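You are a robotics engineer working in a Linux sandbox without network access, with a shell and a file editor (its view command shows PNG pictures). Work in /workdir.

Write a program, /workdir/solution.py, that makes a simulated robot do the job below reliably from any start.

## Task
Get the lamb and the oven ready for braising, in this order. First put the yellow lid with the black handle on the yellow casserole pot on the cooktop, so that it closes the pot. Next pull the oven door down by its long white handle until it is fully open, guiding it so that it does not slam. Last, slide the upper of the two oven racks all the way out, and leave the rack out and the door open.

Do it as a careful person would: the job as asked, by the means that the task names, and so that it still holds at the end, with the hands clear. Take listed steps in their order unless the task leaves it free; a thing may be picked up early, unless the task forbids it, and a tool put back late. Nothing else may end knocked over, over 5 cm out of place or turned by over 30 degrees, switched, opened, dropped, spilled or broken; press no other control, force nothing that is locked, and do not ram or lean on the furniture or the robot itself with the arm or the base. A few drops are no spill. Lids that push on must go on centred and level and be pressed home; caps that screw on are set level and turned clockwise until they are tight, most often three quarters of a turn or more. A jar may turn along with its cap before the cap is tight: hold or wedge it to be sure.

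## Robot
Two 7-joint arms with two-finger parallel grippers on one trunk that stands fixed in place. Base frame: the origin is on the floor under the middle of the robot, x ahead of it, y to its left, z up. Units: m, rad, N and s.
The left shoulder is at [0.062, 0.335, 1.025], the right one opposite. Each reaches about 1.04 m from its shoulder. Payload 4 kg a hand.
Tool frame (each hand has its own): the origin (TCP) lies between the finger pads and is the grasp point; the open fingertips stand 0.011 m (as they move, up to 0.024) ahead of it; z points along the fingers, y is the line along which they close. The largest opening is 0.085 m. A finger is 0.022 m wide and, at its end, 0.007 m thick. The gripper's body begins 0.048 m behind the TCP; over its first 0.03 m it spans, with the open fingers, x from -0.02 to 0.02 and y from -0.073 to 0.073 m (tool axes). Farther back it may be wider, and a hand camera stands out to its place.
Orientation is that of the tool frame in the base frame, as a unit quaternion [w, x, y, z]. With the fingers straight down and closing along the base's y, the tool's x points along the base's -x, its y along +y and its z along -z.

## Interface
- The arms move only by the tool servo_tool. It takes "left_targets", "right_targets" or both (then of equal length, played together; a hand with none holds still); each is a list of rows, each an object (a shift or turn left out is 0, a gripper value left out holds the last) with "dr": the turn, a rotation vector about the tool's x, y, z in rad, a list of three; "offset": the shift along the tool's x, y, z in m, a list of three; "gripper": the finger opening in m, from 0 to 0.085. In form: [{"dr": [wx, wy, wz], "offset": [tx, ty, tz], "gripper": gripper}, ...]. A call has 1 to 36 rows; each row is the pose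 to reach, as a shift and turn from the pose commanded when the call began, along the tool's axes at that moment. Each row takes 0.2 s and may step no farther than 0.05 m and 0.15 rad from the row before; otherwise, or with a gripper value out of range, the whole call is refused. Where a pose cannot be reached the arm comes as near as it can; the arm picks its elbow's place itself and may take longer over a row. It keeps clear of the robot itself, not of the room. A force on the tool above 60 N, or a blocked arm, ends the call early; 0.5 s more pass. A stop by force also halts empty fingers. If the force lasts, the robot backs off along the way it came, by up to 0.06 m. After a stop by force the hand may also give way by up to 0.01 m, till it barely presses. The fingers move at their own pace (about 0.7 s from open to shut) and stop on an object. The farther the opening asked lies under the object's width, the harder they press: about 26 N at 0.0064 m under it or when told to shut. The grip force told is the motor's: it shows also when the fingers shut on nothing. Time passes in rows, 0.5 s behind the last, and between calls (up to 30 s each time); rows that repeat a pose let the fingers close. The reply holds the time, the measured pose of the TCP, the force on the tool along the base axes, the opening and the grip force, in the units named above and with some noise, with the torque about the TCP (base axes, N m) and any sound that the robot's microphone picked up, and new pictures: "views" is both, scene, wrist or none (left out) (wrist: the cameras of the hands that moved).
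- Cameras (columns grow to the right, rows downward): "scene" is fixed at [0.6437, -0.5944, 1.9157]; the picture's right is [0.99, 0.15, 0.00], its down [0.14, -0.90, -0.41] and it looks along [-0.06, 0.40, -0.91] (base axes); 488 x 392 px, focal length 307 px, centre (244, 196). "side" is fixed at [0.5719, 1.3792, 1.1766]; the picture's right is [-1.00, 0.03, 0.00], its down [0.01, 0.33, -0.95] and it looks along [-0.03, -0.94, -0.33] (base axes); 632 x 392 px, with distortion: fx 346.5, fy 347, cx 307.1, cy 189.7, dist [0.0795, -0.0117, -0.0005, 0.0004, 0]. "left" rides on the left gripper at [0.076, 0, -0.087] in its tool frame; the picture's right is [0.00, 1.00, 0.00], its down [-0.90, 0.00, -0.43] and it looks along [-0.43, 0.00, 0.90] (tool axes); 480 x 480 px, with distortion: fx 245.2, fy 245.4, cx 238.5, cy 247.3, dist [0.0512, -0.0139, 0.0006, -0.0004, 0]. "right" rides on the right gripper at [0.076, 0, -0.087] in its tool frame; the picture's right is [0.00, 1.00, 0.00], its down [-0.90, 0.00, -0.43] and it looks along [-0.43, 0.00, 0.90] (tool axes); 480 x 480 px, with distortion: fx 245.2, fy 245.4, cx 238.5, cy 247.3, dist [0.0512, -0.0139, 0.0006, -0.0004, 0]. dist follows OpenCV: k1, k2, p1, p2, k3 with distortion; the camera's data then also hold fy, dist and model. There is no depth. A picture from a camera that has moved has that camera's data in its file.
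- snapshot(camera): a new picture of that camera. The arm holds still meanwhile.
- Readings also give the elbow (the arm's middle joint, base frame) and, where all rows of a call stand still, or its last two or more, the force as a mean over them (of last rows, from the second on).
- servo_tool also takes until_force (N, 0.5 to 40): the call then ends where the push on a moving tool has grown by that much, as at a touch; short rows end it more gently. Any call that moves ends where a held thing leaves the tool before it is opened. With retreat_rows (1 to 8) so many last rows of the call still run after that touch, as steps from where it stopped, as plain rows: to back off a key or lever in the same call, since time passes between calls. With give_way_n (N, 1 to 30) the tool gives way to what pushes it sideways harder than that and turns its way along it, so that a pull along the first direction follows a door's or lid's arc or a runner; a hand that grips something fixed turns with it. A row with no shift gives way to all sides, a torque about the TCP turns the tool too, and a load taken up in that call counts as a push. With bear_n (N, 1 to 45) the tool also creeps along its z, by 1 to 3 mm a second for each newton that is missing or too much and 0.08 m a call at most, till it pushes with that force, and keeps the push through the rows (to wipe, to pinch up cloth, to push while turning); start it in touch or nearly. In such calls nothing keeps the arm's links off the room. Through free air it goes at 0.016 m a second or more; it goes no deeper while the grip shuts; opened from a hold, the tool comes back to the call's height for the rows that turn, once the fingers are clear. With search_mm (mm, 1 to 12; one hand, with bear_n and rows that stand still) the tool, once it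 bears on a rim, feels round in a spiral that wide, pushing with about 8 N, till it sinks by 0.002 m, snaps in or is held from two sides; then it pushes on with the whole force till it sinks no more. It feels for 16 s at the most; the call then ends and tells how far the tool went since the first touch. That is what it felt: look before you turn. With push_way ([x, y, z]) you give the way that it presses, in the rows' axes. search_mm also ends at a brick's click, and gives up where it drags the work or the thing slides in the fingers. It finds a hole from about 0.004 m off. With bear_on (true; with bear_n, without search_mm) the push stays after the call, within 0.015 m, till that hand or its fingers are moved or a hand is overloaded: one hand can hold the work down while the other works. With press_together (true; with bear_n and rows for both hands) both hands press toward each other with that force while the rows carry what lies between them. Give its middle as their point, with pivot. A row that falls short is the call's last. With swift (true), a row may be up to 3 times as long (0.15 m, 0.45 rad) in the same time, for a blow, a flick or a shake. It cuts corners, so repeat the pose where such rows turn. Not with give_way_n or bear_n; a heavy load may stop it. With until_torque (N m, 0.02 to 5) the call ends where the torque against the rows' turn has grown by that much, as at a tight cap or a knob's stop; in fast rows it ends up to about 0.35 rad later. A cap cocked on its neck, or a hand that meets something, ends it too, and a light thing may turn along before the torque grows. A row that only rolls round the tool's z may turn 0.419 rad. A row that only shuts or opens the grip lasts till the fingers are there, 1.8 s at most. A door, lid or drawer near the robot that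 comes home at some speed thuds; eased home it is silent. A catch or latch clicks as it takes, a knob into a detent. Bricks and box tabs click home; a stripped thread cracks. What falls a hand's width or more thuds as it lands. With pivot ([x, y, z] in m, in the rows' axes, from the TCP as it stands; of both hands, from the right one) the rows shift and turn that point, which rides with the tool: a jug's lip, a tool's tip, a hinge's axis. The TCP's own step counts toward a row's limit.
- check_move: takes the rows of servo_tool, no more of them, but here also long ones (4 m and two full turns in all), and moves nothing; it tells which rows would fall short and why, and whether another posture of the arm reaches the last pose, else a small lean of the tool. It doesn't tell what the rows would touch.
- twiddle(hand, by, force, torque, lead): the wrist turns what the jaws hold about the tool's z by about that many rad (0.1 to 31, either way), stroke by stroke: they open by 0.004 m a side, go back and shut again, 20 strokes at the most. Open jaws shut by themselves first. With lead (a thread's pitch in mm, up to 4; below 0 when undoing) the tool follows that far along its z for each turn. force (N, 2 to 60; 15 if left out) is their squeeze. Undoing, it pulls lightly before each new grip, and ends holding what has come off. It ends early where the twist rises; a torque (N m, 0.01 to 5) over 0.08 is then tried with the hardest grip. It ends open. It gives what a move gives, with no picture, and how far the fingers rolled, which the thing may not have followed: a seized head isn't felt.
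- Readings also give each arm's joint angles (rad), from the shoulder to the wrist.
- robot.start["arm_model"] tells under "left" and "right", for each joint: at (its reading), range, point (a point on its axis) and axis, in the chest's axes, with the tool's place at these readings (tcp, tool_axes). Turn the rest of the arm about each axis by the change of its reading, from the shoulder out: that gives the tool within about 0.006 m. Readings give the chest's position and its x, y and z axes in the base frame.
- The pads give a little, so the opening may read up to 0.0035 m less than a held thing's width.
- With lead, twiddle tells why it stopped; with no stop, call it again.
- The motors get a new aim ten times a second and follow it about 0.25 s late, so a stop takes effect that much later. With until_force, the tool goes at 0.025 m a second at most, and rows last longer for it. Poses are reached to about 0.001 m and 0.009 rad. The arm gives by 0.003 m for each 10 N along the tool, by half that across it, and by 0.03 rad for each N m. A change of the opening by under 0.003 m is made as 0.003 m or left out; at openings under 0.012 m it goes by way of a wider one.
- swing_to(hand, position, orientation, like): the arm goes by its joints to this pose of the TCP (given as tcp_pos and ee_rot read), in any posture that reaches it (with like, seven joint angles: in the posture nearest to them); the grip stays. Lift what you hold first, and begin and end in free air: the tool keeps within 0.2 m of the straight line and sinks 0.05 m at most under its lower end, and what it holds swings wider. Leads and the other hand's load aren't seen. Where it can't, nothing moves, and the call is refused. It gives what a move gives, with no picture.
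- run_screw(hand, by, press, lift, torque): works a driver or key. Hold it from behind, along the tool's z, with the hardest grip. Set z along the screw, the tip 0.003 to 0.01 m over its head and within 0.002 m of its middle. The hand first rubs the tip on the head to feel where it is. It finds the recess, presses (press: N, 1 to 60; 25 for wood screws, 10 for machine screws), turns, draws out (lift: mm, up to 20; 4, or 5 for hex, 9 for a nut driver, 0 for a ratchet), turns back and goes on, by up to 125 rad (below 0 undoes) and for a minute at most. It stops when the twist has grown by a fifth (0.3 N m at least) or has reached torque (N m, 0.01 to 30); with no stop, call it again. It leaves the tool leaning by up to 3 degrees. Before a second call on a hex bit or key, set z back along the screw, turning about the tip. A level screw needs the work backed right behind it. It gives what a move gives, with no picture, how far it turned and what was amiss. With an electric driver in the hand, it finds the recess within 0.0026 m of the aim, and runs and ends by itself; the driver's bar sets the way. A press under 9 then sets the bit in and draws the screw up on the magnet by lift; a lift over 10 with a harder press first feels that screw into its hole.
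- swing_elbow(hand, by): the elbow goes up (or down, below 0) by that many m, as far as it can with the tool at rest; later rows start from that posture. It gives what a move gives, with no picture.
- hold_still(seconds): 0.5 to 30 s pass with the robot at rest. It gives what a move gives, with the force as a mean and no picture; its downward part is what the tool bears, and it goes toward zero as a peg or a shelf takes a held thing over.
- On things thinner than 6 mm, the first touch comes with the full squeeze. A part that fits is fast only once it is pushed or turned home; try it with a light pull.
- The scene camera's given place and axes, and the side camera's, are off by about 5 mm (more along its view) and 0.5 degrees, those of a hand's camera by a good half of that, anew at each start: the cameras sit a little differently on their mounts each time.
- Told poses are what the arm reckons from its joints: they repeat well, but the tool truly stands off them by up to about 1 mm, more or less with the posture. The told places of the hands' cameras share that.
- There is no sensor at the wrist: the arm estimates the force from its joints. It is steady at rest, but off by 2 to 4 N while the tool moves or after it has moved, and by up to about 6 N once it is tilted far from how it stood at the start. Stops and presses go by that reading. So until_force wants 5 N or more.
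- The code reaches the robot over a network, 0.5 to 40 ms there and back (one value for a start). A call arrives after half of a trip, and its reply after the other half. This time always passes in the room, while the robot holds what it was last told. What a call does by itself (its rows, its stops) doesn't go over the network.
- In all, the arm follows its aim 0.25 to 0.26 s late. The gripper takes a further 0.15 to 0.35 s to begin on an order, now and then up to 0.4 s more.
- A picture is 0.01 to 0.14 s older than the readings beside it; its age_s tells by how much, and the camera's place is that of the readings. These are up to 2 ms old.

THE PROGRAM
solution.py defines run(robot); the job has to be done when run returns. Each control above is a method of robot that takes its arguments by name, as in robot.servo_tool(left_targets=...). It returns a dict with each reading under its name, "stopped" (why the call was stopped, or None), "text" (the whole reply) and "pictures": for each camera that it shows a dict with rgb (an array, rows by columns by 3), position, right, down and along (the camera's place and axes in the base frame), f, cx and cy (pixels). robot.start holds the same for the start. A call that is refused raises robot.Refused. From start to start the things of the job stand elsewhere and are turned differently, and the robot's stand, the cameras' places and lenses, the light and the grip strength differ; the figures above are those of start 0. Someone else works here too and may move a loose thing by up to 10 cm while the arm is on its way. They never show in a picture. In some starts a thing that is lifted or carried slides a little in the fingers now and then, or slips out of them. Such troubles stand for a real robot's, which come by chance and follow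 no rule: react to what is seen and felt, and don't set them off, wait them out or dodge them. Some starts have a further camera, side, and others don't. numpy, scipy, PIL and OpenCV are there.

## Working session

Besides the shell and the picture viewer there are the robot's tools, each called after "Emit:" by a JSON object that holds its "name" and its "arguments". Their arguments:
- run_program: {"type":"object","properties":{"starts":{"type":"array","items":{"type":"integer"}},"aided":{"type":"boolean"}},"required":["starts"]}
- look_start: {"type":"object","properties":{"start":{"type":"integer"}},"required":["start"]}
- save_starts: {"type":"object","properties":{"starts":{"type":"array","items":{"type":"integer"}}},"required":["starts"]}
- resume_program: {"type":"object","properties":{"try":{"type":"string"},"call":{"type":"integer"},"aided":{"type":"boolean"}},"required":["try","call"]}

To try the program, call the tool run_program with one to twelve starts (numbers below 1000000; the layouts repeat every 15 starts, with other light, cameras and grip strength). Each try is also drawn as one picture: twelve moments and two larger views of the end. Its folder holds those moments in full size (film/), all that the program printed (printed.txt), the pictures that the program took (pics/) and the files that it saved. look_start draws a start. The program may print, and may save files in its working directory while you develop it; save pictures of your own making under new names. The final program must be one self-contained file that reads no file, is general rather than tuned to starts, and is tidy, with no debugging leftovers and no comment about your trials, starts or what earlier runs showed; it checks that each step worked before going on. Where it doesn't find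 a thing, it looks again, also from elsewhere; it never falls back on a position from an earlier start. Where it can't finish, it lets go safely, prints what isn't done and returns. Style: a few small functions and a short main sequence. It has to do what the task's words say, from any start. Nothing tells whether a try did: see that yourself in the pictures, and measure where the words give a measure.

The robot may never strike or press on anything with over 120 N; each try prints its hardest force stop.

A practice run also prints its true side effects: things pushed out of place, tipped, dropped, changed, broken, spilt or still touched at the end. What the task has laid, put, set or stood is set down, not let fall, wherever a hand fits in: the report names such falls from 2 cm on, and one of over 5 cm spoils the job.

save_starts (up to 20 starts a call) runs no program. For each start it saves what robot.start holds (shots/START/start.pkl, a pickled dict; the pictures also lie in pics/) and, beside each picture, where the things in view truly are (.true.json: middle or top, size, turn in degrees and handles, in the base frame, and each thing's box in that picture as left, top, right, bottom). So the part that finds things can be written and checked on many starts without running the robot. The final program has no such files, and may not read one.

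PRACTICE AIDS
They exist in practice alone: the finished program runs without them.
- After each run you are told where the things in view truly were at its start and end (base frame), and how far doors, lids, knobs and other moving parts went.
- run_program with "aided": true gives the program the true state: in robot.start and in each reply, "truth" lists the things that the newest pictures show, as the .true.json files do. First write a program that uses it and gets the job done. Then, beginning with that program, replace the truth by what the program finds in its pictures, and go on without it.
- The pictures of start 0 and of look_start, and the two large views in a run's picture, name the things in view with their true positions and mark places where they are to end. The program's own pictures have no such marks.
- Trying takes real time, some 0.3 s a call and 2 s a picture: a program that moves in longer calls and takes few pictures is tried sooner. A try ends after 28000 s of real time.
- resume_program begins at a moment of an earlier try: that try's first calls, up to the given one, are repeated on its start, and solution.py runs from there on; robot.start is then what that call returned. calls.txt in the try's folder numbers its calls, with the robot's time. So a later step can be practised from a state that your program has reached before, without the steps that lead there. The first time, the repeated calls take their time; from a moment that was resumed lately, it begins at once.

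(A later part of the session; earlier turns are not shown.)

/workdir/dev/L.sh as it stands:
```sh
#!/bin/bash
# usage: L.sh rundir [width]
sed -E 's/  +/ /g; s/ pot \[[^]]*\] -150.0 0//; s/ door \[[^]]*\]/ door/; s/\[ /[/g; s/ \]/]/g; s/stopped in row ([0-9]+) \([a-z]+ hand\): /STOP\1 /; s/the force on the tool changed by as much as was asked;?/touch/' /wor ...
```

```bash
cd /workdir && ls && cat build.sh && wc -l parts/* && cat parts/p5_lid.py
```

```text
build.sh
dev
final.py
good_036.py
parts
parts_032
parts_before_040
pics
runs
shots
solution.py
start0
#!/bin/bash
cd /workdir; cat parts/p*.py > final.py
if [ "$1" = dbg ]; then cat final.py dev/dbg.py $2 > solution.py; else cp final.py solution.py; fi
python3 -c "import ast;ast.parse(open('solution.py').read())"; wc -l final.py
   59 parts/p1_geometry.py
   79 parts/p2_models.py
  176 parts/p3_vision.py
   85 parts/p4_hand.py
  260 parts/p5_lid.py
  163 parts/p6_oven.py
  822 total

# ---------------------------------------------------------------- finding the oven and the pot

SURVEY_POSTURE = [-0.7, 0.1, -0.3, 1.7, -0.8, 0.9, 1.2]


def before_oven(oven, along, out, height, angle):
    """The tool in front of the oven, leaning toward it."""
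    return oven @ shift(along, out, height) @ turn(-90 * Z) @ lean(angle)


def find_oven(left):
    """Look round from above the worktop, then measure the oven from straight in front."""
    for bearing in (-30, 0, -55, 30):
        left.swing(shift(0.55, 0.33, 1.17) @ turn(bearing * Z) @ lean(48), SURVEY_POSTURE)
        oven = search(left.look(), OVEN, 0.75 * X, 0.55, np.arange(0, 180, 4))
        if oven is None:
            continue
        left.move(before_oven(upright(oven, 0), 0, 0.38, 0.95, 58))
        oven = search(left.look(), OVEN, place(oven) * (1, 1, 0), 0.3, heading(oven) + np.arange(-12, 13, 4))
        left.move(shift(z=0.22) @ left.aim)
        if oven is not None:
            return upright(oven @ shift(z=WINDOW_HEIGHT), 0)
    raise Failed("the oven was not found")


def find_pot(left, oven, others=()):
    """Find the pot on the cooktop and leave the left camera watching its long side."""
    cooktop = carried(oven, np.array([0, -0.25, WORKTOP]))
    for along, height in ((0, 1.15), (-0.15, 1.2), (0.15, 1.1)):
        left.move(before_oven(oven, along, 0.12, height, 72))
        pot = search(left.look(), POT, cooktop, 0.35, np.arange(0, 180, 10), others)
        if pot is not None:
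            pot = facing(upright(pot, WORKTOP), 0)
            left.move(pot @ shift(-0.04, 0.36, 0.175) @ turn(-90 * Z) @ lean(76))
            return pot
    raise Failed("the pot was not found")


# ---------------------------------------------------------------- the lid
# The cooktop lies at the end of the right arm's reach. So the lid is first stood beside it,
# then taken with a slanting hand, laid on the near rim and slid on. It slides askew, which
# keeps it level on its flange, and drops in when it is turned straight over the middle.
# A weak grip cannot bear it with a slanting hand: it leans the lid on the pot and pushes it up.

TOP_GRASP = shift(z=STRAP_HEIGHT) @ lean(0)
SLANT_GRASP = shift(-0.023, 0, STRAP_HEIGHT - 0.003) @ lean(60)  # the lid hangs level from the fingertips
STEEP_GRASP = shift(-0.012, 0, STRAP_HEIGHT) @ lean(30)
TAIL_GRASP = shift(-0.028) @ SLANT_GRASP
WEAK = 22.5                         # grip force in newtons
LID_POSTURE = [0.1, 0.4, 0.7, 0.9, -0.5, 1.7, 0.7]
RIGHT_SHOULDER = np.array([0.062, -0.335])
TOP_REACH = 0.62                    # how far from the shoulder a lid can be taken from above
BESIDE_COOKTOP = np.array([-0.55, -0.17, WORKTOP])
ASKEW, ASIDE, NOSE_UP = -12, -0.003, 2.5  # sliding so, the lid does not dip into the pot
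CLEARANCE = 0.06                    # over the rim, even for a lid that droops in the fingers
OVER_RIM = 0.135                    # within this of the pot's middle, the rim bears the lid
SHORT = 0.009                       # a lid this far short of the middle cannot be stirred in
IN_HAND = (0.01, 0.006, 0.01, 1, 4, 2)


def find_lid(right, pot, stand):
    """Search the worktop and the pot's top and side from one place after another, the nearest first."""
    lookouts = [stand @ shift(*aside, 0.3) @ lean(15) for aside in ((0, 0), (-0.2, 0), (-0.1, 0.15), (-0.15, -0.15))]
    lookouts.append(over_pot(pot) @ SLANT_GRASP @ shift(z=-0.2))
    leaning = [over_pot(pot, along, across, -0.045) @ turn(-28 * Y)
               for along in (-0.25, -0.21, -0.17, -0.135) for across in (0, 0.04)]
    for lookout in sorted(lookouts, key=lambda pose: norm(place(pose) - place(right.aim))):
        with suppress(Failed):
            right.move(lookout)
            right.swing(lookout, LID_POSTURE)  # else the elbow wanders from round to round
        for camera in ("right", "scene"):
            view = right.look(camera)
            guesses = [guess for height in (0, POT_HEIGHT / 2, POT_HEIGHT) for guess in
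                       candidates(view, LID, place(stand) + height * Z, 0.5, np.arange(0, 180, 10), 2)]
            lid = best_of(view, LID, [over_pot(pot, twist=0), *leaning, *guesses], [(POT, pot)], SURE)
            if lid is None:
                continue
            if camera == "right":  # the worktop's height shows how far the camera is off along its view
                right.camera_error += place(at_rest(lid) - lid)[2] / view.picture["along"][2]
            return at_rest(facing(lid, heading(stand)))
    raise Failed("the lid was not found")


def at_rest(lid):
    """Level the pose of a lid that lies flat on the worktop."""
    return upright(lid, WORKTOP) if abs(place(lid)[2] - WORKTOP) < 0.016 and tilt(lid) < 2.5 else lid


def take_lid(right, lid, pot, grasp):
    """Close in on the handle, looking again at each distance till the lid is where it was last seen."""
    for distance in (0.1, 0.04):
        for _ in range(6):
            right.move(lid @ grasp @ shift(z=-distance), opening=0.085)
            seen = locate(right.look(), LID, lid, [(POT, pot)])
            if seen is None:
                raise Failed("the lid is no longer where it was")
            lid, before = at_rest(seen), lid
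            if alike(lid, before, 0.006, 3):
                break
    if right.move(lid @ grasp, step=0.02, until_force=12):
        raise Failed("the hand met something on its way to the lid's handle")
    right.pinch(STRAP_WIDTH)
    return lid


def set_down(right, pot, stand):
    """Lower a held lid onto the pot if it is well over it, else beside the cooktop; draw the hand back."""
    with suppress(Failed):
        if right.holds(STRAP_WIDTH):
            x, y, z = place(right.aim)
            resting = WORKTOP + STRAP_HEIGHT
            if norm(place(inv(pot) @ right.aim)[:2]) < OVER_RIM:
                resting += POT_HEIGHT
            elif norm(place(stand)[:2] - (x, y)) > 0.06:
                right.move(shift(*place(stand)[:2] - (x, y)) @ right.aim, step=0.03)
            if z > resting + 0.03:
                right.move(shift(z=resting + 0.025 - z) @ right.aim, step=0.02)
            right.move(shift(z=-0.05) @ right.aim, step=0.005, until_force=13)
    right.release()
    with suppress(Failed):
        right.move(shift(z=0.02) @ right.aim @ shift(z=-0.06))


def stand_lid(right, lid, pot, stand):
    """Carry the lid, low over the worktop, to where the slanting hand can take it."""
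    grasp = TOP_GRASP if norm(place(lid)[:2] - RIGHT_SHOULDER) < TOP_REACH else SLANT_GRASP
    lid = take_lid(right, lid, pot, grasp)
    right.move(shift(z=0.025) @ right.aim, step=0.012)
    right.move(upright(stand, place(lid)[2] + 0.025) @ grasp, step=0.03)


def over_pot(pot, along=0.0, across=0.0, above=0.0, twist=ASKEW):
    """A pose of the lid, from riding on the middle of the rim."""
    return pot @ shift(along, across, POT_HEIGHT + above) @ turn(twist * Z)


def lean_lid_on_pot(right, lid, pot):
    """Carry the lid with a steep hand, which holds better but reaches less far, and lean it on the near rim."""
    take_lid(right, lid, pot, STEEP_GRASP)
    right.move(shift(z=POT_HEIGHT + CLEARANCE) @ right.aim, step=0.012)
    right.move(*(over_pot(pot, -0.215, 0.02, above) @ STEEP_GRASP for above in (CLEARANCE, -0.015)), step=0.012)
    right.move(shift(z=-0.06) @ right.aim, step=0.005, until_force=13)
    right.release()


def push_lid_up(right, lid, pot):
    """Raise the tail of a leaning lid, leaving part of its weight to the rim, and slide it up."""
    take_lid(right, lid, pot, TAIL_GRASP)
    right.move(*(over_pot(pot, along, ASIDE, 0.006) @ TAIL_GRASP for along in (-0.185, -0.04)), step=0.01)


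def watch(left, lid, pot):
    """The lid and the pot as the left camera sees them, both in one picture."""
    view = left.look()
    pot = locate(view, POT, pot, [(LID, lid)])
    if pot is None:
        raise Failed("the pot is no longer in sight")
    return best_of(view, LID, [lid], [(POT, pot)], FAINT, IN_HAND), upright(pot, place(pot)[2])


class HeldLid:
    """The lid in the slanting right hand, steered by what the left camera sees of it and the pot."""

    def __init__(self, left, right, pot):
        self.left, self.right, self.pot = left, right, pot
        self.look()

    def look(self):
        ideal = self.right.pose @ inv(SLANT_GRASP)
        seen, self.pot = watch(self.left, ideal, self.pot)
        lid = ideal if seen is None else seen
        self.offset = inv(self.pot) @ lid
        self.aim = shift(*(ideal - lid)[:3] @ (0, 0, STRAP_HEIGHT, 1)) @ self.pot
        self.hangs_well = seen is not None and place(self.aim)[2] < WORKTOP + 0.01 and tilt(self.offset) < 8

    def move(self, *stations, step=0.01):
        grasp = SLANT_GRASP @ turn(NOSE_UP * Y)
        self.right.move(*(over_pot(self.aim, *station) @ grasp for station in stations), step=step)

    def lay_on(self, height):
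        """Bring it over the near rim at that height and lay its nose on the rim."""
        self.move((-0.19, 0, height), step=0.03)
        self.look()
        self.move((-0.14, 0, 0.013))

    def draw_back(self):
        """Free it from the far rim: only nearer the shoulder can the arm lift its nose out of the pot."""
        self.move((-0.12, 0, 0.013))
        self.look()

    def slide_on(self):
        """Slide it along the rim, nearly to the middle."""
        self.move((-0.03, ASIDE, 0.013), (-0.03, ASIDE, 0.006))
        self.look()
        self.move((-0.011, ASIDE, 0.006))

    def seat(self):
        """Turn it straight over the middle and stir it till the hand feels it drop in."""
        riding, low = place(self.right.pose)[2], -FLANGE / 2
        self.move((0, 0, 0.002, 0), (0, 0, low, 0), step=0.006)
        for radius in (0.003, 0.005, 0.007):
            if riding - place(self.right.pose)[2] > 0.7 * FLANGE:
                return
            self.look()
            if place(self.offset)[0] < -SHORT:
                raise Failed("the lid caught on the far rim")
            circle = [(1.3 * radius * np.cos(a), radius * np.sin(a), low, 0) for a in np.linspace(0, 2 * np.pi, 13)]
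            self.move(*circle, (0, 0, low, 0))


def closes(lid, pot):
    offset = inv(over_pot(pot, above=-FLANGE, twist=0)) @ lid
    return np.all(abs(place(offset)) < (0.006, 0.008, 0.007)) and norm(spin(offset)) < 4


def advance_lid(left, right, lid, pot, stand):
    """Take the lid one stage on from where it lies; it may still be in the hand afterwards."""
    along, _, height = carried(inv(pot) @ lid, LID_NOSE * X)
    on_pot = along > -0.12 and height > POT_HEIGHT / 2
    borne = norm(place(inv(pot) @ lid)[:2]) < OVER_RIM
    if not on_pot and not alike(lid, stand, 0.03, 10):
        return stand_lid(right, lid, pot, stand)
    if not borne and (right.strength < WEAK or right.slant_lifts >= 2):
        return push_lid_up(right, lid, pot) if on_pot else lean_lid_on_pot(right, lid, pot)
    take_lid(right, lid, pot, SLANT_GRASP)
    if not on_pot:
        right.slant_lifts += 1
        right.move(shift(z=POT_HEIGHT + CLEARANCE) @ right.aim, step=0.025)
    held = HeldLid(left, right, pot)
    if not on_pot and not held.hangs_well:
        raise Failed("the lid has slid too far in the fingers")
    if place(held.offset)[0] < -SHORT:
        if not borne or tilt(held.offset) > 3:
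            held.lay_on(0.033 if on_pot else CLEARANCE)
        elif place(held.offset)[0] > -0.03:
            held.draw_back()
        held.slide_on()
    held.seat()


def close_pot(left, right, oven):
    pot = find_pot(left, oven)
    stand = shift(*carried(oven, BESIDE_COOKTOP)) @ turn((heading(pot) + ASKEW) * Z)
    right.move(right.aim @ turn(np.degrees(right.joints[6]) * Z))  # wrist to the middle of its range
    for _ in range(80):
        lid = find_lid(right, pot, stand)
        try:
            seen, pot = watch(left, lid, pot)
        except Failed:
            pot = find_pot(left, oven, [(LID, lid)])
            continue
        if seen is not None and closes(seen, pot):
            return
        try:
            advance_lid(left, right, lid, pot, stand)
        except Failed as trouble:
            print(f"Starting over with the lid: {trouble}")
        set_down(right, pot, stand)
    raise Failed("the lid would not go on")
```

```bash
cd /workdir && cat dev/W.sh && dev/W.sh 056_start37 200
```

```text
#!/bin/bash
# weak-path log
/workdir/dev/L.sh $1 220 | sed -E 's/ door.*//; s/; the commanded.*//; s/ q=\[([^ ]+) [^ ]+ [^ ]+ ([^ ]+) [^]]*\]/ q4=\2/' | grep -E "right find_lid lid|lean_lid|push_lid|HELD|slide_on|draw_back|lay_on|seat p|advance_lid|set_down.*op=0.0[0-2]|CLOSES|STOP" | cut -c1-${2:-135}
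 LOOK 3 right find_lid lid [0.425, -0.368, 0.952] 48.0 0
 42.3 r set_down p=[0.5913 -0.4105 0.984] F=[0.1 0.5 -11.2] op=0.0216 q4=1.26 g29 STOP9 touch the 
 LOOK 9 right find_lid lid [0.591, -0.411, 0.952] 18.0 0
 61.5 r advance_lid p=[0.5725 -0.4215 1.1508] F=[-0.1 1.8 -14.4] op=0.022 q4=1.96 g29 
 LOOK 13 left advance_lid lid [0.594, -0.414, 1.121] 18.0 5
 HELD off [-345.9 123.7 60.6] [-1.5 -4.4 -11.9] aim-pot [3.8 -1.5 -1.4] aimz 0.1
 64.0 r lay_on p=[0.7759 -0.4504 1.149] F=[1.6 2.7 -13.9] op=0.022 q4=1.4 g29 
 LOOK 14 left lay_on lid [0.798, -0.443, 1.12] 18.0 7
 HELD off [-183.8 -9.5 57.9] [-2.2 -6.6 -11.4] aim-pot [4.3 1.4 0.4] aimz 2.1
 66.5 r lay_on p=[0.8183 -0.4214 1.1024] F=[-0.2 2.8 -12.7] op=0.022 q4=1.39 g29 
 69.7 r slide_on p=[0.9159 -0.3693 1.0915] F=[-0.8 3.1 -7.8] op=0.022 q4=1.04 g29 
 LOOK 15 left slide_on lid [0.935, -0.363, 1.062] 17.0 0
 HELD off [-28.1 -4.1 2.2] [-0.7 -0.1 -12.1] aim-pot [2.8 1.5 1.] aimz 0.2
 71.0 r slide_on p=[0.9308 -0.363 1.0918] F=[-1.8 -0.3 -4.8] op=0.022 q4=0.97 g29 
 73.5 r seat p=[0.9412 -0.3609 1.0911] F=[-1.3 1.7 -4.3] op=0.022 q4=0.7 g29 
 HELD off [-2.5 -8. 1.1] [-1.3 0.1 -1.3] aim-pot [1.6 4.2 2.] aimz 1.0
 77.3 r seat p=[0.9413 -0.3611 1.0913] F=[3.4 -3.1 -4.4] op=0.022 q4=0.69 g29 
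 HELD off [-2.6 -9.4 0.7] [-1.7 0.1 -0.5] aim-pot [1.6 4.7 2.2] aimz 1.6
 81.0 r seat p=[0.9428 -0.3598 1.092] F=[7.3 -2.5 -3.9] op=0.022 q4=0.67 g29 
 HELD off [-4.4 -8.4 1.] [-1.6 0.4 0.3] aim-pot [1.8 4.5 2.8] aimz 2.1
 85.0 r seat p=[0.9453 -0.3529 1.0922] F=[5.8 2.7 -3.7] op=0.022 q4=0.66 g29 
 86.8 r set_down p=[0.9449 -0.3525 1.0914] F=[3.4 2.8 -4.] op=0.022 q4=0.7 g29 STOP7 touch the 
 LOOK 19 right find_lid lid [0.963, -0.343, 1.06] 31.0 2 pot [0.959, -0.331, 0.97] -149.0 0
 CLOSES False [-3.3 -11.5 5.9] [-2.8 0.2 0.1]
 LOOK 25 left advance_lid lid [0.963, -0.343, 1.06] 31.0 2 pot [0.959, -0.331, 0.97] -149.0 0
 HELD off [-3.3 -13.4 1.2] [-3.1 0.1 -0.1] aim-pot [-1.5 1. 3.6] aimz 2.1
 105.6 r seat p=[0.9391 -0.3507 1.092] F=[2.5 -2.7 3.6] op=0.022 q4=0.7 g29 
 HELD off [-3. -8.4 0.7] [-1.8 -0. -0.2] aim-pot [-1.9 1.7 3.4] aimz 2.3
 109.2 r seat p=[0.9391 -0.3507 1.0919] F=[3.9 -3.5 4.2] op=0.022 q4=0.7 g29 
 HELD off [-3.1 -9.2 0.3] [-1.7 -0.1 -0.2] aim-pot [-1.9 2. 3.4] aimz 2.7
 113.0 r seat p=[0.9388 -0.3435 1.089] F=[4.9 1.5 2.3] op=0.022 q4=0.7 g29 
 114.7 r set_down p=[0.9386 -0.3435 1.0886] F=[1.8 2.1 3.] op=0.022 q4=0.72 g28 STOP6 touch the 
 LOOK 28 right find_lid lid [0.96, -0.331, 1.058] 31.0 0
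 CLOSES True [0.6 -2.9 1.6] [-0.9 -0. -0.8]
 179.3 l ease_door_home p=[0.4546 0.4617 0.32] F=[0.5 0. 0.4] op=0.02 q4=1.27 g0 STOP25 touch the 
 205.7 l pull_rack p=[0.6419 0.1771 0.5956] F=[4. -2.3 -1.5] op=0.008 q4=1.39 g29 STOP22 touch the 
```

```bash
cd /workdir && cat parts/p4_hand.py && cat dev/dbg.py && ls runs | tail -30
```

```text
# ---------------------------------------------------------------- moving

class Hand:
    """One arm with its gripper and camera."""

    def __init__(self, robot, side):
        self.robot, self.side = robot, side
        self.read(robot.start)
        self.aim = self.pose
        self.camera_error = 0.0
        self.strength = np.inf
        self.slant_lifts = 0

    def read(self, reply):
        rotation = Rotation.from_quat(np.roll(reply[self.side + "_ee_rot"], -1))
        self.pose = shift(*reply[self.side + "_tcp_pos"]) @ turn(rotation.as_rotvec(degrees=True))
        self.opening = reply[self.side + "_opening"]
        self.squeeze = reply[self.side + "_grasp_force"]
        self.joints = reply[self.side + "_joint angles"]

    def call(self, control, **arguments):
        try:
            reply = control(**arguments)
        except self.robot.Refused as refusal:
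            raise Failed(f"the {self.side} arm refused a move: {refusal}") from None
        self.read(reply)
        return reply["stopped"]

    def follow(self, path, **options):
        """Go through (pose, opening or None) rows; True if until_force ended the move at a touch."""
        for first in range(0, len(path), 36):
            rows, start = [], inv(self.aim)
            for pose, opening in path[first:first + 36]:
                step = start @ pose
                rows.append({"offset": place(step).tolist(), "dr": np.radians(spin(step)).tolist()})
                if opening is not None:
                    rows[-1]["gripper"] = float(opening)
            stopped = self.call(self.robot.servo_tool, **{self.side + "_targets": rows}, **options)
            short = not alike(self.pose, pose, 0.025, 10)
            self.aim = self.pose if stopped or short else pose
            if stopped and "as was asked" in stopped:
                return True
            if stopped or short:
                raise Failed(stopped or f"the {self.side} hand fell short of a pose")
        return False

    def move(self, *poses, step=0.04, opening=None, **options):
        """Go in straight lines through the poses, by at most step per row."""
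        path, start = [], self.aim
        for pose in poses:
            way, rotation = place(pose) - place(start), spin(inv(start) @ pose)
            rows = int(max(norm(way) / step, norm(rotation) / min(7, 250 * step))) + 1
            path += [(shift(*way * k / rows) @ start @ turn(rotation * k / rows), opening) for k in range(1, rows + 1)]
            start = pose
        return self.follow(path, **options)

    def swing(self, pose, posture):
        quaternion = np.roll(Rotation.from_matrix(pose[:3, :3]).as_quat(), 1)
        stopped = self.call(self.robot.swing_to, hand=self.side, position=place(pose).tolist(),
                            orientation=quaternion.tolist(), like=posture)
        self.aim = self.pose
        if stopped:
            raise Failed(stopped)

    def holds(self, width):
        return abs(self.opening - width) < 0.004

    def pinch(self, width):
        self.follow([(self.aim, 0)])
        if not self.holds(width):
            raise Failed(f"the {self.side} fingers shut to {self.opening:.3f} m, not to {width} m")
        self.strength = self.squeeze

    def release(self, opening=0.085):
        self.follow([(self.aim, opening)])
        self.aim = self.pose

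    def look(self, camera=None):
        camera = camera or self.side
        picture = dict(self.robot.snapshot(camera=camera)["pictures"][camera])
        if camera == self.side:
            picture["position"] = picture["position"] + self.camera_error * np.array(picture["along"])
        return View(picture, camera == self.side)


# ---- development logging only
import pickle as _pk, inspect as _in
np.set_printoptions(precision=4,suppress=True,linewidth=220)
_SH=[]; _LOG=open('log.txt','w')
def _log(*a): print(*a,file=_LOG,flush=True)
def _who(): return next((f'{f.function}' for f in _in.stack(0)[2:] if f.function not in ('move','follow','call','look','_call','_look','pinch','release','swing','best_of','<genexpr>','_fit','search','locate','_best','watch','__init__','_hl')),'')
_oc=Hand.call
def _call(self,control,**a):
    try: reply=control(**a)
    except self.robot.Refused as r:
        _log('REFUSED',_who(),r); raise Failed(f"refused {r}") from None
    self.read(reply); s=self.side
    _log(f"{reply['time_s']:6.1f} {s[0]} {_who():22s} p={place(self.pose)} F={np.array(reply[s+'_contact_force'])} op={self.opening} q={np.round(self.joints,2)}",'g%.0f'%reply[s+'_grasp_force'],(reply['stopped'] or '')[:90],*[l[:100] for l in reply['text'].split('\n') if l.startswith(('sound',s+' hand'))])
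    return reply['stopped']
Hand.call=_call
def _look(self,camera=None):
    camera=camera or self.side; r=self.robot.snapshot(camera=camera); tr=r.get('truth'); tr=tr['things'] if isinstance(tr,dict) else tr
    _SH.append(dict(tag=_who(),cam=camera,pic=r['pictures'][camera],truth=tr,pose=self.pose)); _pk.dump(_SH,open('shots.pkl','wb'))
    _log('   LOOK',len(_SH)-1,camera,_who(),*[f"{t['name'][-4:]} {t['centre']} {t.get('yaw','')} {t.get('tilt','')} {t.get('now','')}" for t in tr or [] if t['name'] in ('casserole lid','casserole pot','oven door','upper oven rack')])
    p=dict(r['pictures'][camera])
    if camera==self.side: p['position']=p['position']+self.camera_error*np.array(p['along'])
    _SH[-1]['err']=self.camera_error
    return View(p,camera!='scene')
Hand.look=_look
_nm={id(LID):'lid',id(POT):'pot',id(OVEN):'oven'}
def best_of(view, model, guesses, others, least, play=None):
    R=sorted((fit(view, model, guess, others, play) for guess in guesses),key=lambda r:-r[1])
    if R: _log('      ',_nm[id(model)],place(R[0][0]),'%.1f %.1f'%(heading(R[0][0]),tilt(R[0][0])),np.round([r[1] for r in R],2),least)
    return R[0][0] if R and R[0][1]>=least else None

_ohl=HeldLid.look
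def _hl(self):
    _ohl(self); _log('      HELD off',np.round(1000*(place(self.offset)-POT_HEIGHT*Z),1),np.round(spin(self.offset),1),'aim-pot',np.round(1000*(place(self.aim)-place(self.pot)),1),'aimz %.1f'%(1000*(place(self.aim)[2]-WORKTOP)))
HeldLid.look=_hl

_ocl=closes
def closes(lid,pot):
    off=inv(over_pot(pot, above=-FLANGE, twist=0)) @ lid; r=_ocl(lid,pot)
    if norm(place(off))<0.03: _log('      CLOSES',r,np.round(1000*place(off),1),np.round(spin(off),1))
    return r
049_start33
049_start35
049_start36
049_start37
050_start28
050_start32
050_start34
050_start37
051_start32
052_start32
053_start32
054_start32
055_start28
055_start31
055_start32
055_start34
055_start36
055_start37
056_start35
056_start37
056_start38
056_start39
056_start40
056_start41
056_start42
056_start43
056_start44
056_start45
056_start46
056_start48
```

```bash
cd /workdir && cat parts/p1_geometry.py parts/p2_models.py parts/p3_vision.py parts/p6_oven.py
```

```text
"""Close the casserole pot, open the oven door and slide the upper rack out.

Poses are 4 x 4 matrices in the base frame, lengths are in metres and angles in degrees.
The right hand puts the lid on while the left one watches; the left hand works the oven.
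"""
from collections import namedtuple
from contextlib import suppress

import cv2
import numpy as np
from scipy.ndimage import gaussian_filter1d, maximum_filter
from scipy.spatial.transform import Rotation

X, Y, Z = np.eye(3)
inv, norm = np.linalg.inv, np.linalg.norm


class Failed(Exception):
    """A step could not be finished."""


# ---------------------------------------------------------------- poses

def shift(x=0.0, y=0.0, z=0.0):
    pose = np.eye(4)
    pose[:3, 3] = x, y, z
    return pose


def turn(rotation_vector):
    pose = np.eye(4)
    pose[:3, :3] = Rotation.from_rotvec(rotation_vector, degrees=True).as_matrix()
    return pose


def place(pose):
    return pose[:3, 3]


def spin(pose):
    return Rotation.from_matrix(pose[:3, :3]).as_rotvec(degrees=True)


def heading(pose):
    return np.degrees(np.arctan2(pose[1, 0], pose[0, 0]))


def tilt(pose):
    return np.degrees(np.arccos(min(pose[2, 2], 1.0)))


def carried(pose, points):
    return points @ pose[:3, :3].T + place(pose)


def lean(angle):
    """The tool leaning from straight down toward +x, its camera on the upper side."""
    return turn(-angle * Y) @ turn(180 * X)


# ---------------------------------------------------------------- what the things look like
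# A model has convex parts, each richer in its colour than what lies round it, and patches
# (colour, points that have it, points that lack it) for a first rough search.
# Lid and pot: origin under the middle, x along the handle or the ears.
# Oven: origin on the floor under the middle of the hinge, x along the hinge, y out of the oven.

Part = namedtuple("Part", "colour points")
Model = namedtuple("Model", "parts patches play")

YELLOW, DARK = np.array([0, 1, -0.9]), np.full(3, -1 / 6)
CLEAR_EDGE = 3                      # change of shade per pixel
FINGER_ROW = 265                    # a hand camera sees its own fingers below this row
SURE, LIKELY, FAINT = 0.65, 0.5, 0.3  # share of an outline needed: the better the guess, the less
CELL = 0.01                         # grid of the rough search

WORKTOP = 0.915
LID_NOSE = 0.142                    # half the lid's length
STRAP_HEIGHT = 0.068                # middle of the lid's handle
STRAP_WIDTH = 0.022
FLANGE = 0.004                      # how far the lid reaches into the pot
POT_HEIGHT = 0.110
HINGE_HEIGHT = 0.239
WINDOW_HEIGHT = 0.5125              # middle of the door's window
HANDLE = np.array([0, 0.056, 0.506])  # the door's bar, from the hinge
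HANDLE_WIDTH = 0.023
DOOR_EDGE = np.array([-0.03, -0.045, 0.53])  # near the top of its inner face
DOOR_SINKS = 41                     # beyond this the door goes down by its own weight
DOOR_OPEN = 88
RACK_FRONT = -0.059
RACK_TRAVEL = 0.27
RACK_BAR = 0.008


def oval(length, width, height, power=3.15, count=48):
    angle = np.linspace(0, 2 * np.pi, count, endpoint=False)
    x, y = np.cos(angle), np.sin(angle)
    radius = (abs(x) ** power + abs(y) ** power) ** (-1 / power)
    return np.column_stack([length * radius * x, width * radius * y, np.full(count, height)])


def lattice(xs, ys, zs):
    return np.array([(x, y, z) for x in xs for y in ys for z in zs], float)


def lid_model():
    dome = np.vstack([oval(LID_NOSE - inset, 0.104 - inset, z) for inset, z in
                      ((0, 0.004), (0.0008, 0.014), (0.0028, 0.024), (0.013, 0.031), (0.04, 0.035))])
    strands = np.array([oval(0.0787 + out, 0.0344 + out, y, 3.5)[:25, [0, 2, 1]] + 0.033 * Z
                        for y, out, _ in oval(0.0115, 0.0045, 0, count=12)])
    strap = [Part(DARK, strands[:, i:j + 1].reshape(-1, 3)) for i, j in ((0, 5), (5, 8), (8, 16), (16, 19), (19, 24))]
    along = np.linspace(-0.06, 0.06, 7)
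    patches = [(YELLOW, oval(0.12, 0.085, 0.025, count=20), oval(0.165, 0.125, 0.015, count=20)),
               (DARK, lattice(along, [0], [STRAP_HEIGHT]), lattice(along, [-0.035, 0.035], [STRAP_HEIGHT]))]
    return Model([Part(YELLOW, dome), *strap], patches, np.array([0.03, 0.03, 0.02, 8, 8, 15]))


def pot_model():
    wall = np.vstack([oval(*ring, 3.25) for ring in
                      ((0.110, 0.0785, 0), (0.1193, 0.087, 0.012), (0.124, 0.0907, 0.035), (0.1312, 0.096, 0.095))])
    lip = np.vstack([oval(0.1367, 0.101, z, 3.25) for z in (0.0985, 0.109)])
    ear = np.vstack([lattice([x], [-y, y], [0.09, 0.101]) for x, y in ((0.156, 0.0336), (0.13, 0.053))])
    patches = [(YELLOW, np.vstack([oval(0.115, 0.08, 0.02, count=16), oval(0.127, 0.092, 0.08, count=16)]),
                np.vstack([oval(0.18, 0.14, z, count=16) for z in (0, 0.12)]))]
    parts = [Part(YELLOW, points) for points in (wall, lip, ear, ear * (-1, 1, 1))]
    return Model(parts, patches, np.array([0.04, 0.04, 0.01, 0.7, 0.7, 20]))


def oven_model():
    window = lattice([-0.24, 0.24], [0.005], [WINDOW_HEIGHT - 0.1345, WINDOW_HEIGHT + 0.1345])
    across = np.linspace(-0.21, 0.21, 7)
    patches = [(DARK, lattice(across, [0.005], [0.42, 0.6]), lattice(across, [0.005], [0.33, 0.72])),
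               (DARK, lattice([-0.21, 0.21], [0.005], [0.42, 0.6]), lattice([-0.27, 0.27], [0.005], [0.42, 0.6])),
               (DARK, lattice(1.5 * across, [-0.03], [WORKTOP]), lattice(1.5 * across, [0.01], [WORKTOP]))]
    return Model([Part(DARK, window)], patches, np.array([0.04, 0.04, 0.01, 0.7, 0.7, 5]))


LID, POT, OVEN = lid_model(), pot_model(), oven_model()


# ---------------------------------------------------------------- seeing

class View:
    """A picture with its camera."""

    def __init__(self, picture, on_hand):
        self.picture = picture
        self.rgb = cv2.GaussianBlur(picture["rgb"].astype(np.float32), (0, 0), 0.7)
        self.axes = np.column_stack([picture[key] for key in ("right", "down", "along")])
        height, width = self.rgb.shape[:2]
        self.corner = np.array([width - 2, FINGER_ROW if on_hand else height - 2])

    def rays(self, points):
        local = (points - self.picture["position"]) @ self.axes
        return local[..., :2] / np.maximum(local[..., 2:], 0.01)

    def pixels(self, points):
        lens = self.picture
        x, y = np.moveaxis(self.rays(points), -1, 0)
        k1, k2, p1, p2, k3 = lens.get("dist", np.zeros(5))
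        r2 = np.minimum(x * x + y * y, 2.5)
        radial = 1 + r2 * (k1 + r2 * (k2 + r2 * k3))
        u = x * radial + 2 * p1 * x * y + p2 * (r2 + 2 * x * x)
        v = y * radial + 2 * p2 * x * y + p1 * (r2 + 2 * y * y)
        return np.stack([lens["cx"] + lens["f"] * u, lens["cy"] + lens.get("fy", lens["f"]) * v], -1) - 0.5

    def shows(self, pixels):
        return np.all((pixels > 1) & (pixels < self.corner), -1)

    def shade(self, pixels, colour):
        """How much of that colour a two-dimensional array of pixels has."""
        grid = pixels.astype(np.float32)
        return cv2.remap(self.rgb, grid, None, cv2.INTER_LINEAR, borderMode=cv2.BORDER_REPLICATE) @ colour

    def colours(self, points):
        pixels = self.pixels(points)
        return self.shade(pixels[None], np.eye(3))[0, self.shows(pixels)]


def hull(view, pose, points):
    rays = view.rays(carried(pose, points)).astype(np.float32)
    order = cv2.convexHull(rays, returnPoints=False)[:, 0]
    return order, rays[order]


def outline(view, model, pose, others):
    """Yield, part by part, the uncovered points of the outline with their outward normals in the picture."""
    for part in model.parts:
        order, _ = hull(view, pose, part.points)
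        loop = part.points[np.append(order, order[0])]
        run = np.append(0, np.cumsum(norm(np.diff(view.pixels(carried(pose, loop)), axis=0), axis=1)))
        at = np.linspace(0, run[-1], int(np.clip(run[-1] / 5, 4, 120)), endpoint=False) + 0.3
        points, ahead = (np.column_stack([np.interp(at + step, run, c) for c in loop.T]) for step in (0, 0.3))
        way = view.pixels(carried(pose, ahead)) - view.pixels(carried(pose, points))
        normals = way[:, ::-1] * (1, -1) / (norm(way, axis=1, keepdims=True) + 1e-9)
        rays = view.rays(carried(pose, points)) + 0.004 * normals
        free = np.ones(len(points), bool)
        for thing, where in [(model, pose), *others]:
            for cover in thing.parts:
                if cover is not part and cover.colour is part.colour:
                    polygon = hull(view, where, cover.points)[1]
                    free &= [cv2.pointPolygonTest(polygon, tuple(ray), False) < 0 for ray in rays]
        if free.any():
            yield part.colour, points[free], normals[free]


def edges(view, model, pose, others, reach):
    """Model points, normals, the nearby edge's place along each normal, and a weight (NaN: out of sight)."""
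    steps = np.arange(-reach - 3, reach + 3.1, 0.5)
    found = []
    for colour, points, normals in outline(view, model, pose, others):
        pixels = view.pixels(carried(pose, points))
        profile = view.shade(pixels[:, None] + steps[:, None] * normals[:, None], colour)
        fall = -2 * gaussian_filter1d(profile, 1.5, axis=1, order=1)
        best = np.argmax((fall * np.exp(-0.5 * (steps / reach) ** 2))[:, 6:-6], axis=1) + 6
        before, peak, after = (fall[np.arange(len(best)), best + k] for k in (-1, 0, 1))
        offset = steps[best] + np.clip(0.25 * (after - before) / np.maximum(2 * peak - before - after, 1e-6), -0.5, 0.5)
        weight = np.where(view.shows(pixels), np.clip(peak / CLEAR_EDGE - 0.3, 0, 1), np.nan)
        found.append((points, normals, np.sum(pixels * normals, 1) + offset, weight))
    return [np.concatenate(column) for column in zip(*found)]


def hollow(view, lid):
    """Whether the middle is far darker than the yellow round it: then it is the open pot, not a lid."""
    middle, dome = (view.colours(carried(lid, points)) for points in (oval(0.09, 0.055, 0.035), LID.parts[0].points))
    yellowest = dome[np.argsort(dome @ YELLOW)[-40:]]
    return middle.size > 0 and dome.size > 0 and np.median(middle.mean(1)) < 0.68 * yellowest.mean()


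def fit(view, model, guess, others=(), play=None, reaches=(16, 12, 8, 6, 4, 3, 3)):
    """Fit the model's outline to the picture; play is how far it may shift and turn in its own axes.

    Returns the pose and the share of the outline that the picture bears out.
    """
    play = model.play if play is None else np.array(play)

    def posed(change):
        return guess @ shift(*(change * play)[:3]) @ turn((change * play)[3:])

    def misses(change):
        return np.sum(view.pixels(carried(posed(change), points)) * normals, 1) - targets

    change = np.zeros(6)
    for reach in reaches:
        points, normals, targets, weight = edges(view, model, posed(change), others, reach)
        for _ in range(3):
            miss = misses(change)
            slope = np.column_stack([(misses(change + 0.01 * e) - miss) / 0.01 for e in np.eye(6)])
            trust = np.nan_to_num(weight) / (1 + (4 * miss / reach) ** 2) * (1.5 / reach) ** 2
            change -= np.linalg.solve(slope.T * trust @ slope + np.eye(6), slope.T * trust @ miss + change)
    if model is LID and hollow(view, posed(change)):
        return posed(change), 0
    in_sight = max(np.isfinite(weight).sum(), 0.4 * len(weight))
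    return posed(change), np.sum((weight > 0.3) & (abs(misses(change)) < 1.3)) / in_sight


def candidates(view, model, around, reach, headings, count=4):
    """The upright poses near a point at which the model's patches of colour suit the picture best."""
    pad = int(max(norm(points[:, :2], axis=1).max() for pair in model.patches for points in pair[1:]) / CELL) + 1
    size = 2 * int(reach / CELL) + 1
    ticks = (np.arange(size + 2 * pad) - size // 2 - pad) * CELL
    grid = around + ticks[:, None, None] * X + ticks[None, :, None] * Y

    def mean_shade(colour, points):
        total = np.zeros((2, len(headings), size, size), np.float32)
        for height in np.unique(points[:, 2]):
            pixels = view.pixels(grid + height * Z)
            layer = np.float32(view.shows(pixels) * [view.shade(pixels, colour), np.ones(grid.shape[:2])])
            for k, angle in enumerate(headings):
                cells = carried(turn(angle * Z), points[points[:, 2] == height])[:, :2] / CELL
                for i, j in np.rint(cells).astype(int) + pad:
                    total[:, k] += layer[:, i:i + size, j:j + size]
        return total[0] / np.maximum(total[1], 1), total[1] / len(points)

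    score = 1.0
    for colour, inside, outside in model.patches:
        (inner, inner_seen), (outer, outer_seen) = mean_shade(colour, inside), mean_shade(colour, outside)
        score = score * np.maximum(inner - outer, 0) * np.minimum(2 * np.minimum(inner_seen, outer_seen), 1) ** 2
    peaks = np.argwhere((score == maximum_filter(score, 5)) & (score > 0))
    peaks = sorted(peaks, key=lambda peak: -score[tuple(peak)])[:count]
    return [shift(*grid[i + pad, j + pad]) @ turn(headings[k] * Z) for k, i, j in peaks]


def search(view, model, around, reach, headings, others=()):
    """The best fit among the candidates, or None if the picture bears out too little of it."""
    rough = [fit(view, model, guess, others)[0] for guess in candidates(view, model, around, reach, headings)]
    return best_of(view, model, rough, others, SURE)


def best_of(view, model, guesses, others, least, play=None):
    pose, share = max((fit(view, model, guess, others, play) for guess in guesses),
                      key=lambda result: result[1], default=(None, 0))
    return pose if share >= least else None


def locate(view, model, guess, others):
    """Find a thing again, at the guess or shifted on its support; None if it is not there."""
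    headings = heading(guess) + np.arange(-60, 61, 10)
    guesses = [guess, *candidates(view, model, place(guess), 0.15, headings)]
    return best_of(view, model, guesses, others, LIKELY)


def upright(pose, height):
    return shift(*place(pose)[:2], height) @ turn(heading(pose) * Z)


def facing(pose, angle):
    """Of a lid's or pot's two ends, put the one nearer to that heading in front."""
    return pose if np.cos(np.radians(heading(pose) - angle)) >= 0 else pose @ turn(180 * Z)


def alike(pose, other, distance, angle):
    change = inv(pose) @ other
    return norm(place(change)) < distance and norm(spin(change)) < angle


# ---------------------------------------------------------------- the door
# Rows: door angle, the tool's pitch, swivel and roll, the opening, how far past the bar the
# fingertips reach, and the steps taken to get there. The bar is pinched up to 58 degrees. From
# there on the door sinks by its own weight, and the hand turns so that the bar rests on the
# fingers, as low as the arm can go.

PINCHED = [(0, 45, 0, 0, 0.023, 0.021, 0), (30, 60, 0, 0, 0.023, 0.021, 20), (58, 74, 0, 0, 0.023, 0.021, 19)]
CRADLED = [PINCHED[-1], (58, 74, 0, 0, 0.033, 0.019, 3), (58, 74, 12, 25, 0.05, 0.019, 6),
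           (58, 72, 22, 45, 0.07, 0.019, 5), (58, 70, 30, 60, 0.085, 0.019, 5), (58, 66, 30, 90, 0.085, 0.019, 6),
           (62, 60, 0, 90, 0.085, 0.017, 8), (70, 50, 0, 90, 0.02, 0.017, 8), (78, 44, 0, 90, 0.02, 0.015, 8),
           (82, 40, 0, 90, 0.02, 0.015, 6)]
DOOR_POSTURE = [0.2, 1.07, 0.0, 1.5, -1.9, 0.5, -2.4]


def door_at(oven, angle):
    return oven @ shift(z=HINGE_HEIGHT) @ turn(-angle * X)


def fingertip(opening):
    """How far the fingertips stand ahead of the TCP."""
    return np.sqrt(0.05715 ** 2 - (opening / 2 - 0.005) ** 2) - 0.033


def on_handle(oven, angle, pitch, swivel, roll, opening, depth):
    """The tool with its lower finger against the door's bar."""
    twist = turn(swivel * Y) @ turn(roll * Z)
    tip = carried(twist, lattice([-0.011, 0.011], [opening / 2, opening / 2 + 0.007], [fingertip(opening)]))
    bar = door_at(oven, angle) @ shift(*HANDLE) @ turn((angle - pitch) * X) @ turn(180 * Y)
    return bar @ shift(0.03, HANDLE_WIDTH / 2 - tip[:, 1].min(), depth - tip[::2, 2].mean()) @ twist


def between(rows):
    return [key for a, b in zip(rows, rows[1:]) for key in np.linspace(a[:6], b[:6], b[6] + 1)[1:]]


def door_angle(oven, pose, point):
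    """How far the door stands open if that point of it is at the pose."""
    _, out, up = place(inv(door_at(oven, 0)) @ pose)
    return np.degrees(np.arctan2(out, up) - np.arctan2(point[1], point[2]))


def back_off(hand):
    """Let go of a bar and draw the hand straight back from it."""
    with suppress(Failed):
        hand.release(np.clip(hand.opening, 0.05, 0.085))
        hand.move(hand.aim @ shift(z=-0.08), step=0.02)


def pull_door(left, oven, angle):
    keys = [PINCHED[0][:6], *between(PINCHED)]
    path = [on_handle(oven, *key) for key in keys if key[0] >= angle - 0.75]
    left.swing(path[0] @ shift(z=-0.25), DOOR_POSTURE)
    left.move(path[0] @ shift(z=-0.06), opening=0.05)
    if left.move(path[0], step=0.02, until_force=12):
        raise Failed("the hand met something on its way to the door's handle")
    left.pinch(HANDLE_WIDTH)
    left.follow([(pose, None) for pose in path[1:]])
    if not left.holds(HANDLE_WIDTH):
        raise Failed("the door's handle left the fingers")
    left.follow([(on_handle(oven, *key), key[4]) for key in between(CRADLED)])
    left.move(shift(*0.07 * oven[:3, 1] + 0.014 * Z) @ left.aim, step=0.003)


def ease_door_home(left, oven):
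    """The handle is now out of reach under the door: press its edge down to the stop; return the angle felt."""
    def tool(angle, point):
        pose = on_handle(oven, *CRADLED[-1][:6])
        pose[:3, 3] = carried(door_at(oven, angle), point)
        return pose @ shift(z=-fingertip(0.02))

    left.move(tool(76, DOOR_EDGE + 0.09 * Z), tool(76, DOOR_EDGE), opening=0.02)
    touched = left.move(tool(84, DOOR_EDGE), tool(92, DOOR_EDGE), step=0.005, until_force=10)
    angle = door_angle(oven, left.pose @ shift(z=fingertip(0.02)), DOOR_EDGE)
    left.move(shift(z=0.15) @ left.aim)
    return angle if touched else 0


def open_door(left, oven):
    """Open the door; return the oven's pose, which is measured anew if the handle was missed."""
    angle = 0
    left.move(before_oven(oven, 0, 0.38, 1.15, 58))
    for _ in range(4):
        try:
            if angle < DOOR_SINKS:
                pull_door(left, oven, angle)
            angle = ease_door_home(left, oven)
            if abs(angle - DOOR_OPEN) < 2.5:
                return oven
        except Failed as trouble:
            print(f"Starting over with the door: {trouble}")
            angle = door_angle(oven, left.pose, HANDLE)
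            back_off(left)
            if angle < 6:
                left.move(left.aim @ shift(z=-0.17))
                oven, angle = find_oven(left), 0
    raise Failed("the door did not come fully open")


# ---------------------------------------------------------------- the rack

def at_rack(oven, out, height, angle=90):
    """The tool pointing into the oven, its fingers one over the other."""
    return before_oven(oven, -0.1, out, height, angle) @ turn(90 * Z)


def find_upper_rack(left, oven, front):
    """The height of the upper of the bright bars that two views both put at the front of the cavity."""
    heights, across = np.arange(0.3, 0.73, 0.001), np.linspace(-0.25, -0.05, 40)
    points = carried(oven, lattice(across, [front], heights)).reshape(len(across), -1, 3)
    bars = np.inf
    for height in (0.68, 0.58):
        left.move(at_rack(oven, front + 0.33, height, 73), opening=0.085)
        view = left.look()
        bright = view.shade(view.pixels(points), -DARK)
        ridge = np.median(bright - np.maximum(np.roll(bright, 12, 1), np.roll(bright, -12, 1)), axis=0)
        bars = np.minimum(bars, gaussian_filter1d(ridge, 2))
    found = heights[(bars == maximum_filter(bars, 60)) & (bars > max(0.3 * bars.max(), 5))]
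    if len(found) == 0 or found[-1] < heights.mean():
        raise Failed("the upper rack was not found")
    return found[-1]


def pull_rack(left, oven):
    """Draw the upper rack out by its front bar till the hand feels its stop."""
    front, all_out = RACK_FRONT, RACK_FRONT + RACK_TRAVEL
    for _ in range(4):
        at_stop = False
        try:
            height = find_upper_rack(left, oven, front)
            left.move(at_rack(oven, front + 0.07, height), opening=0.05)
            if left.move(at_rack(oven, front, height), step=0.02, until_force=12):
                raise Failed("the hand met something on its way to the rack")
            left.pinch(RACK_BAR)
            at_stop = left.move(at_rack(oven, all_out + 0.03, height), step=0.005, until_force=20)
            left.move(left.aim @ shift(z=-0.003))  # the hand gives way a little at a stop
        except Failed as trouble:
            print(f"Starting over with the rack: {trouble}")
        if left.holds(RACK_BAR):
            front = place(inv(oven) @ left.pose)[1]
        back_off(left)
        if at_stop and front > all_out - 0.01:
            return
    raise Failed("the rack did not come all the way out")


# ---------------------------------------------------------------- the job

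def run(robot):
    left, right = Hand(robot, "left"), Hand(robot, "right")
    to_do = ["lid on the pot", "oven door open", "upper rack out"]
    try:
        oven = find_oven(left)
        close_pot(left, right, oven)
        to_do.pop(0)
        oven = open_door(left, oven)
        to_do.pop(0)
        pull_rack(left, oven)
        to_do.pop(0)
        left.move(shift(z=0.2) @ left.aim)
        print("Done: the pot is closed, the door is open and the upper rack is out.")
    except Failed as trouble:
        print(f"Stopped: {trouble}. Not done: {', '.join(to_do) or 'nothing'}.")
```

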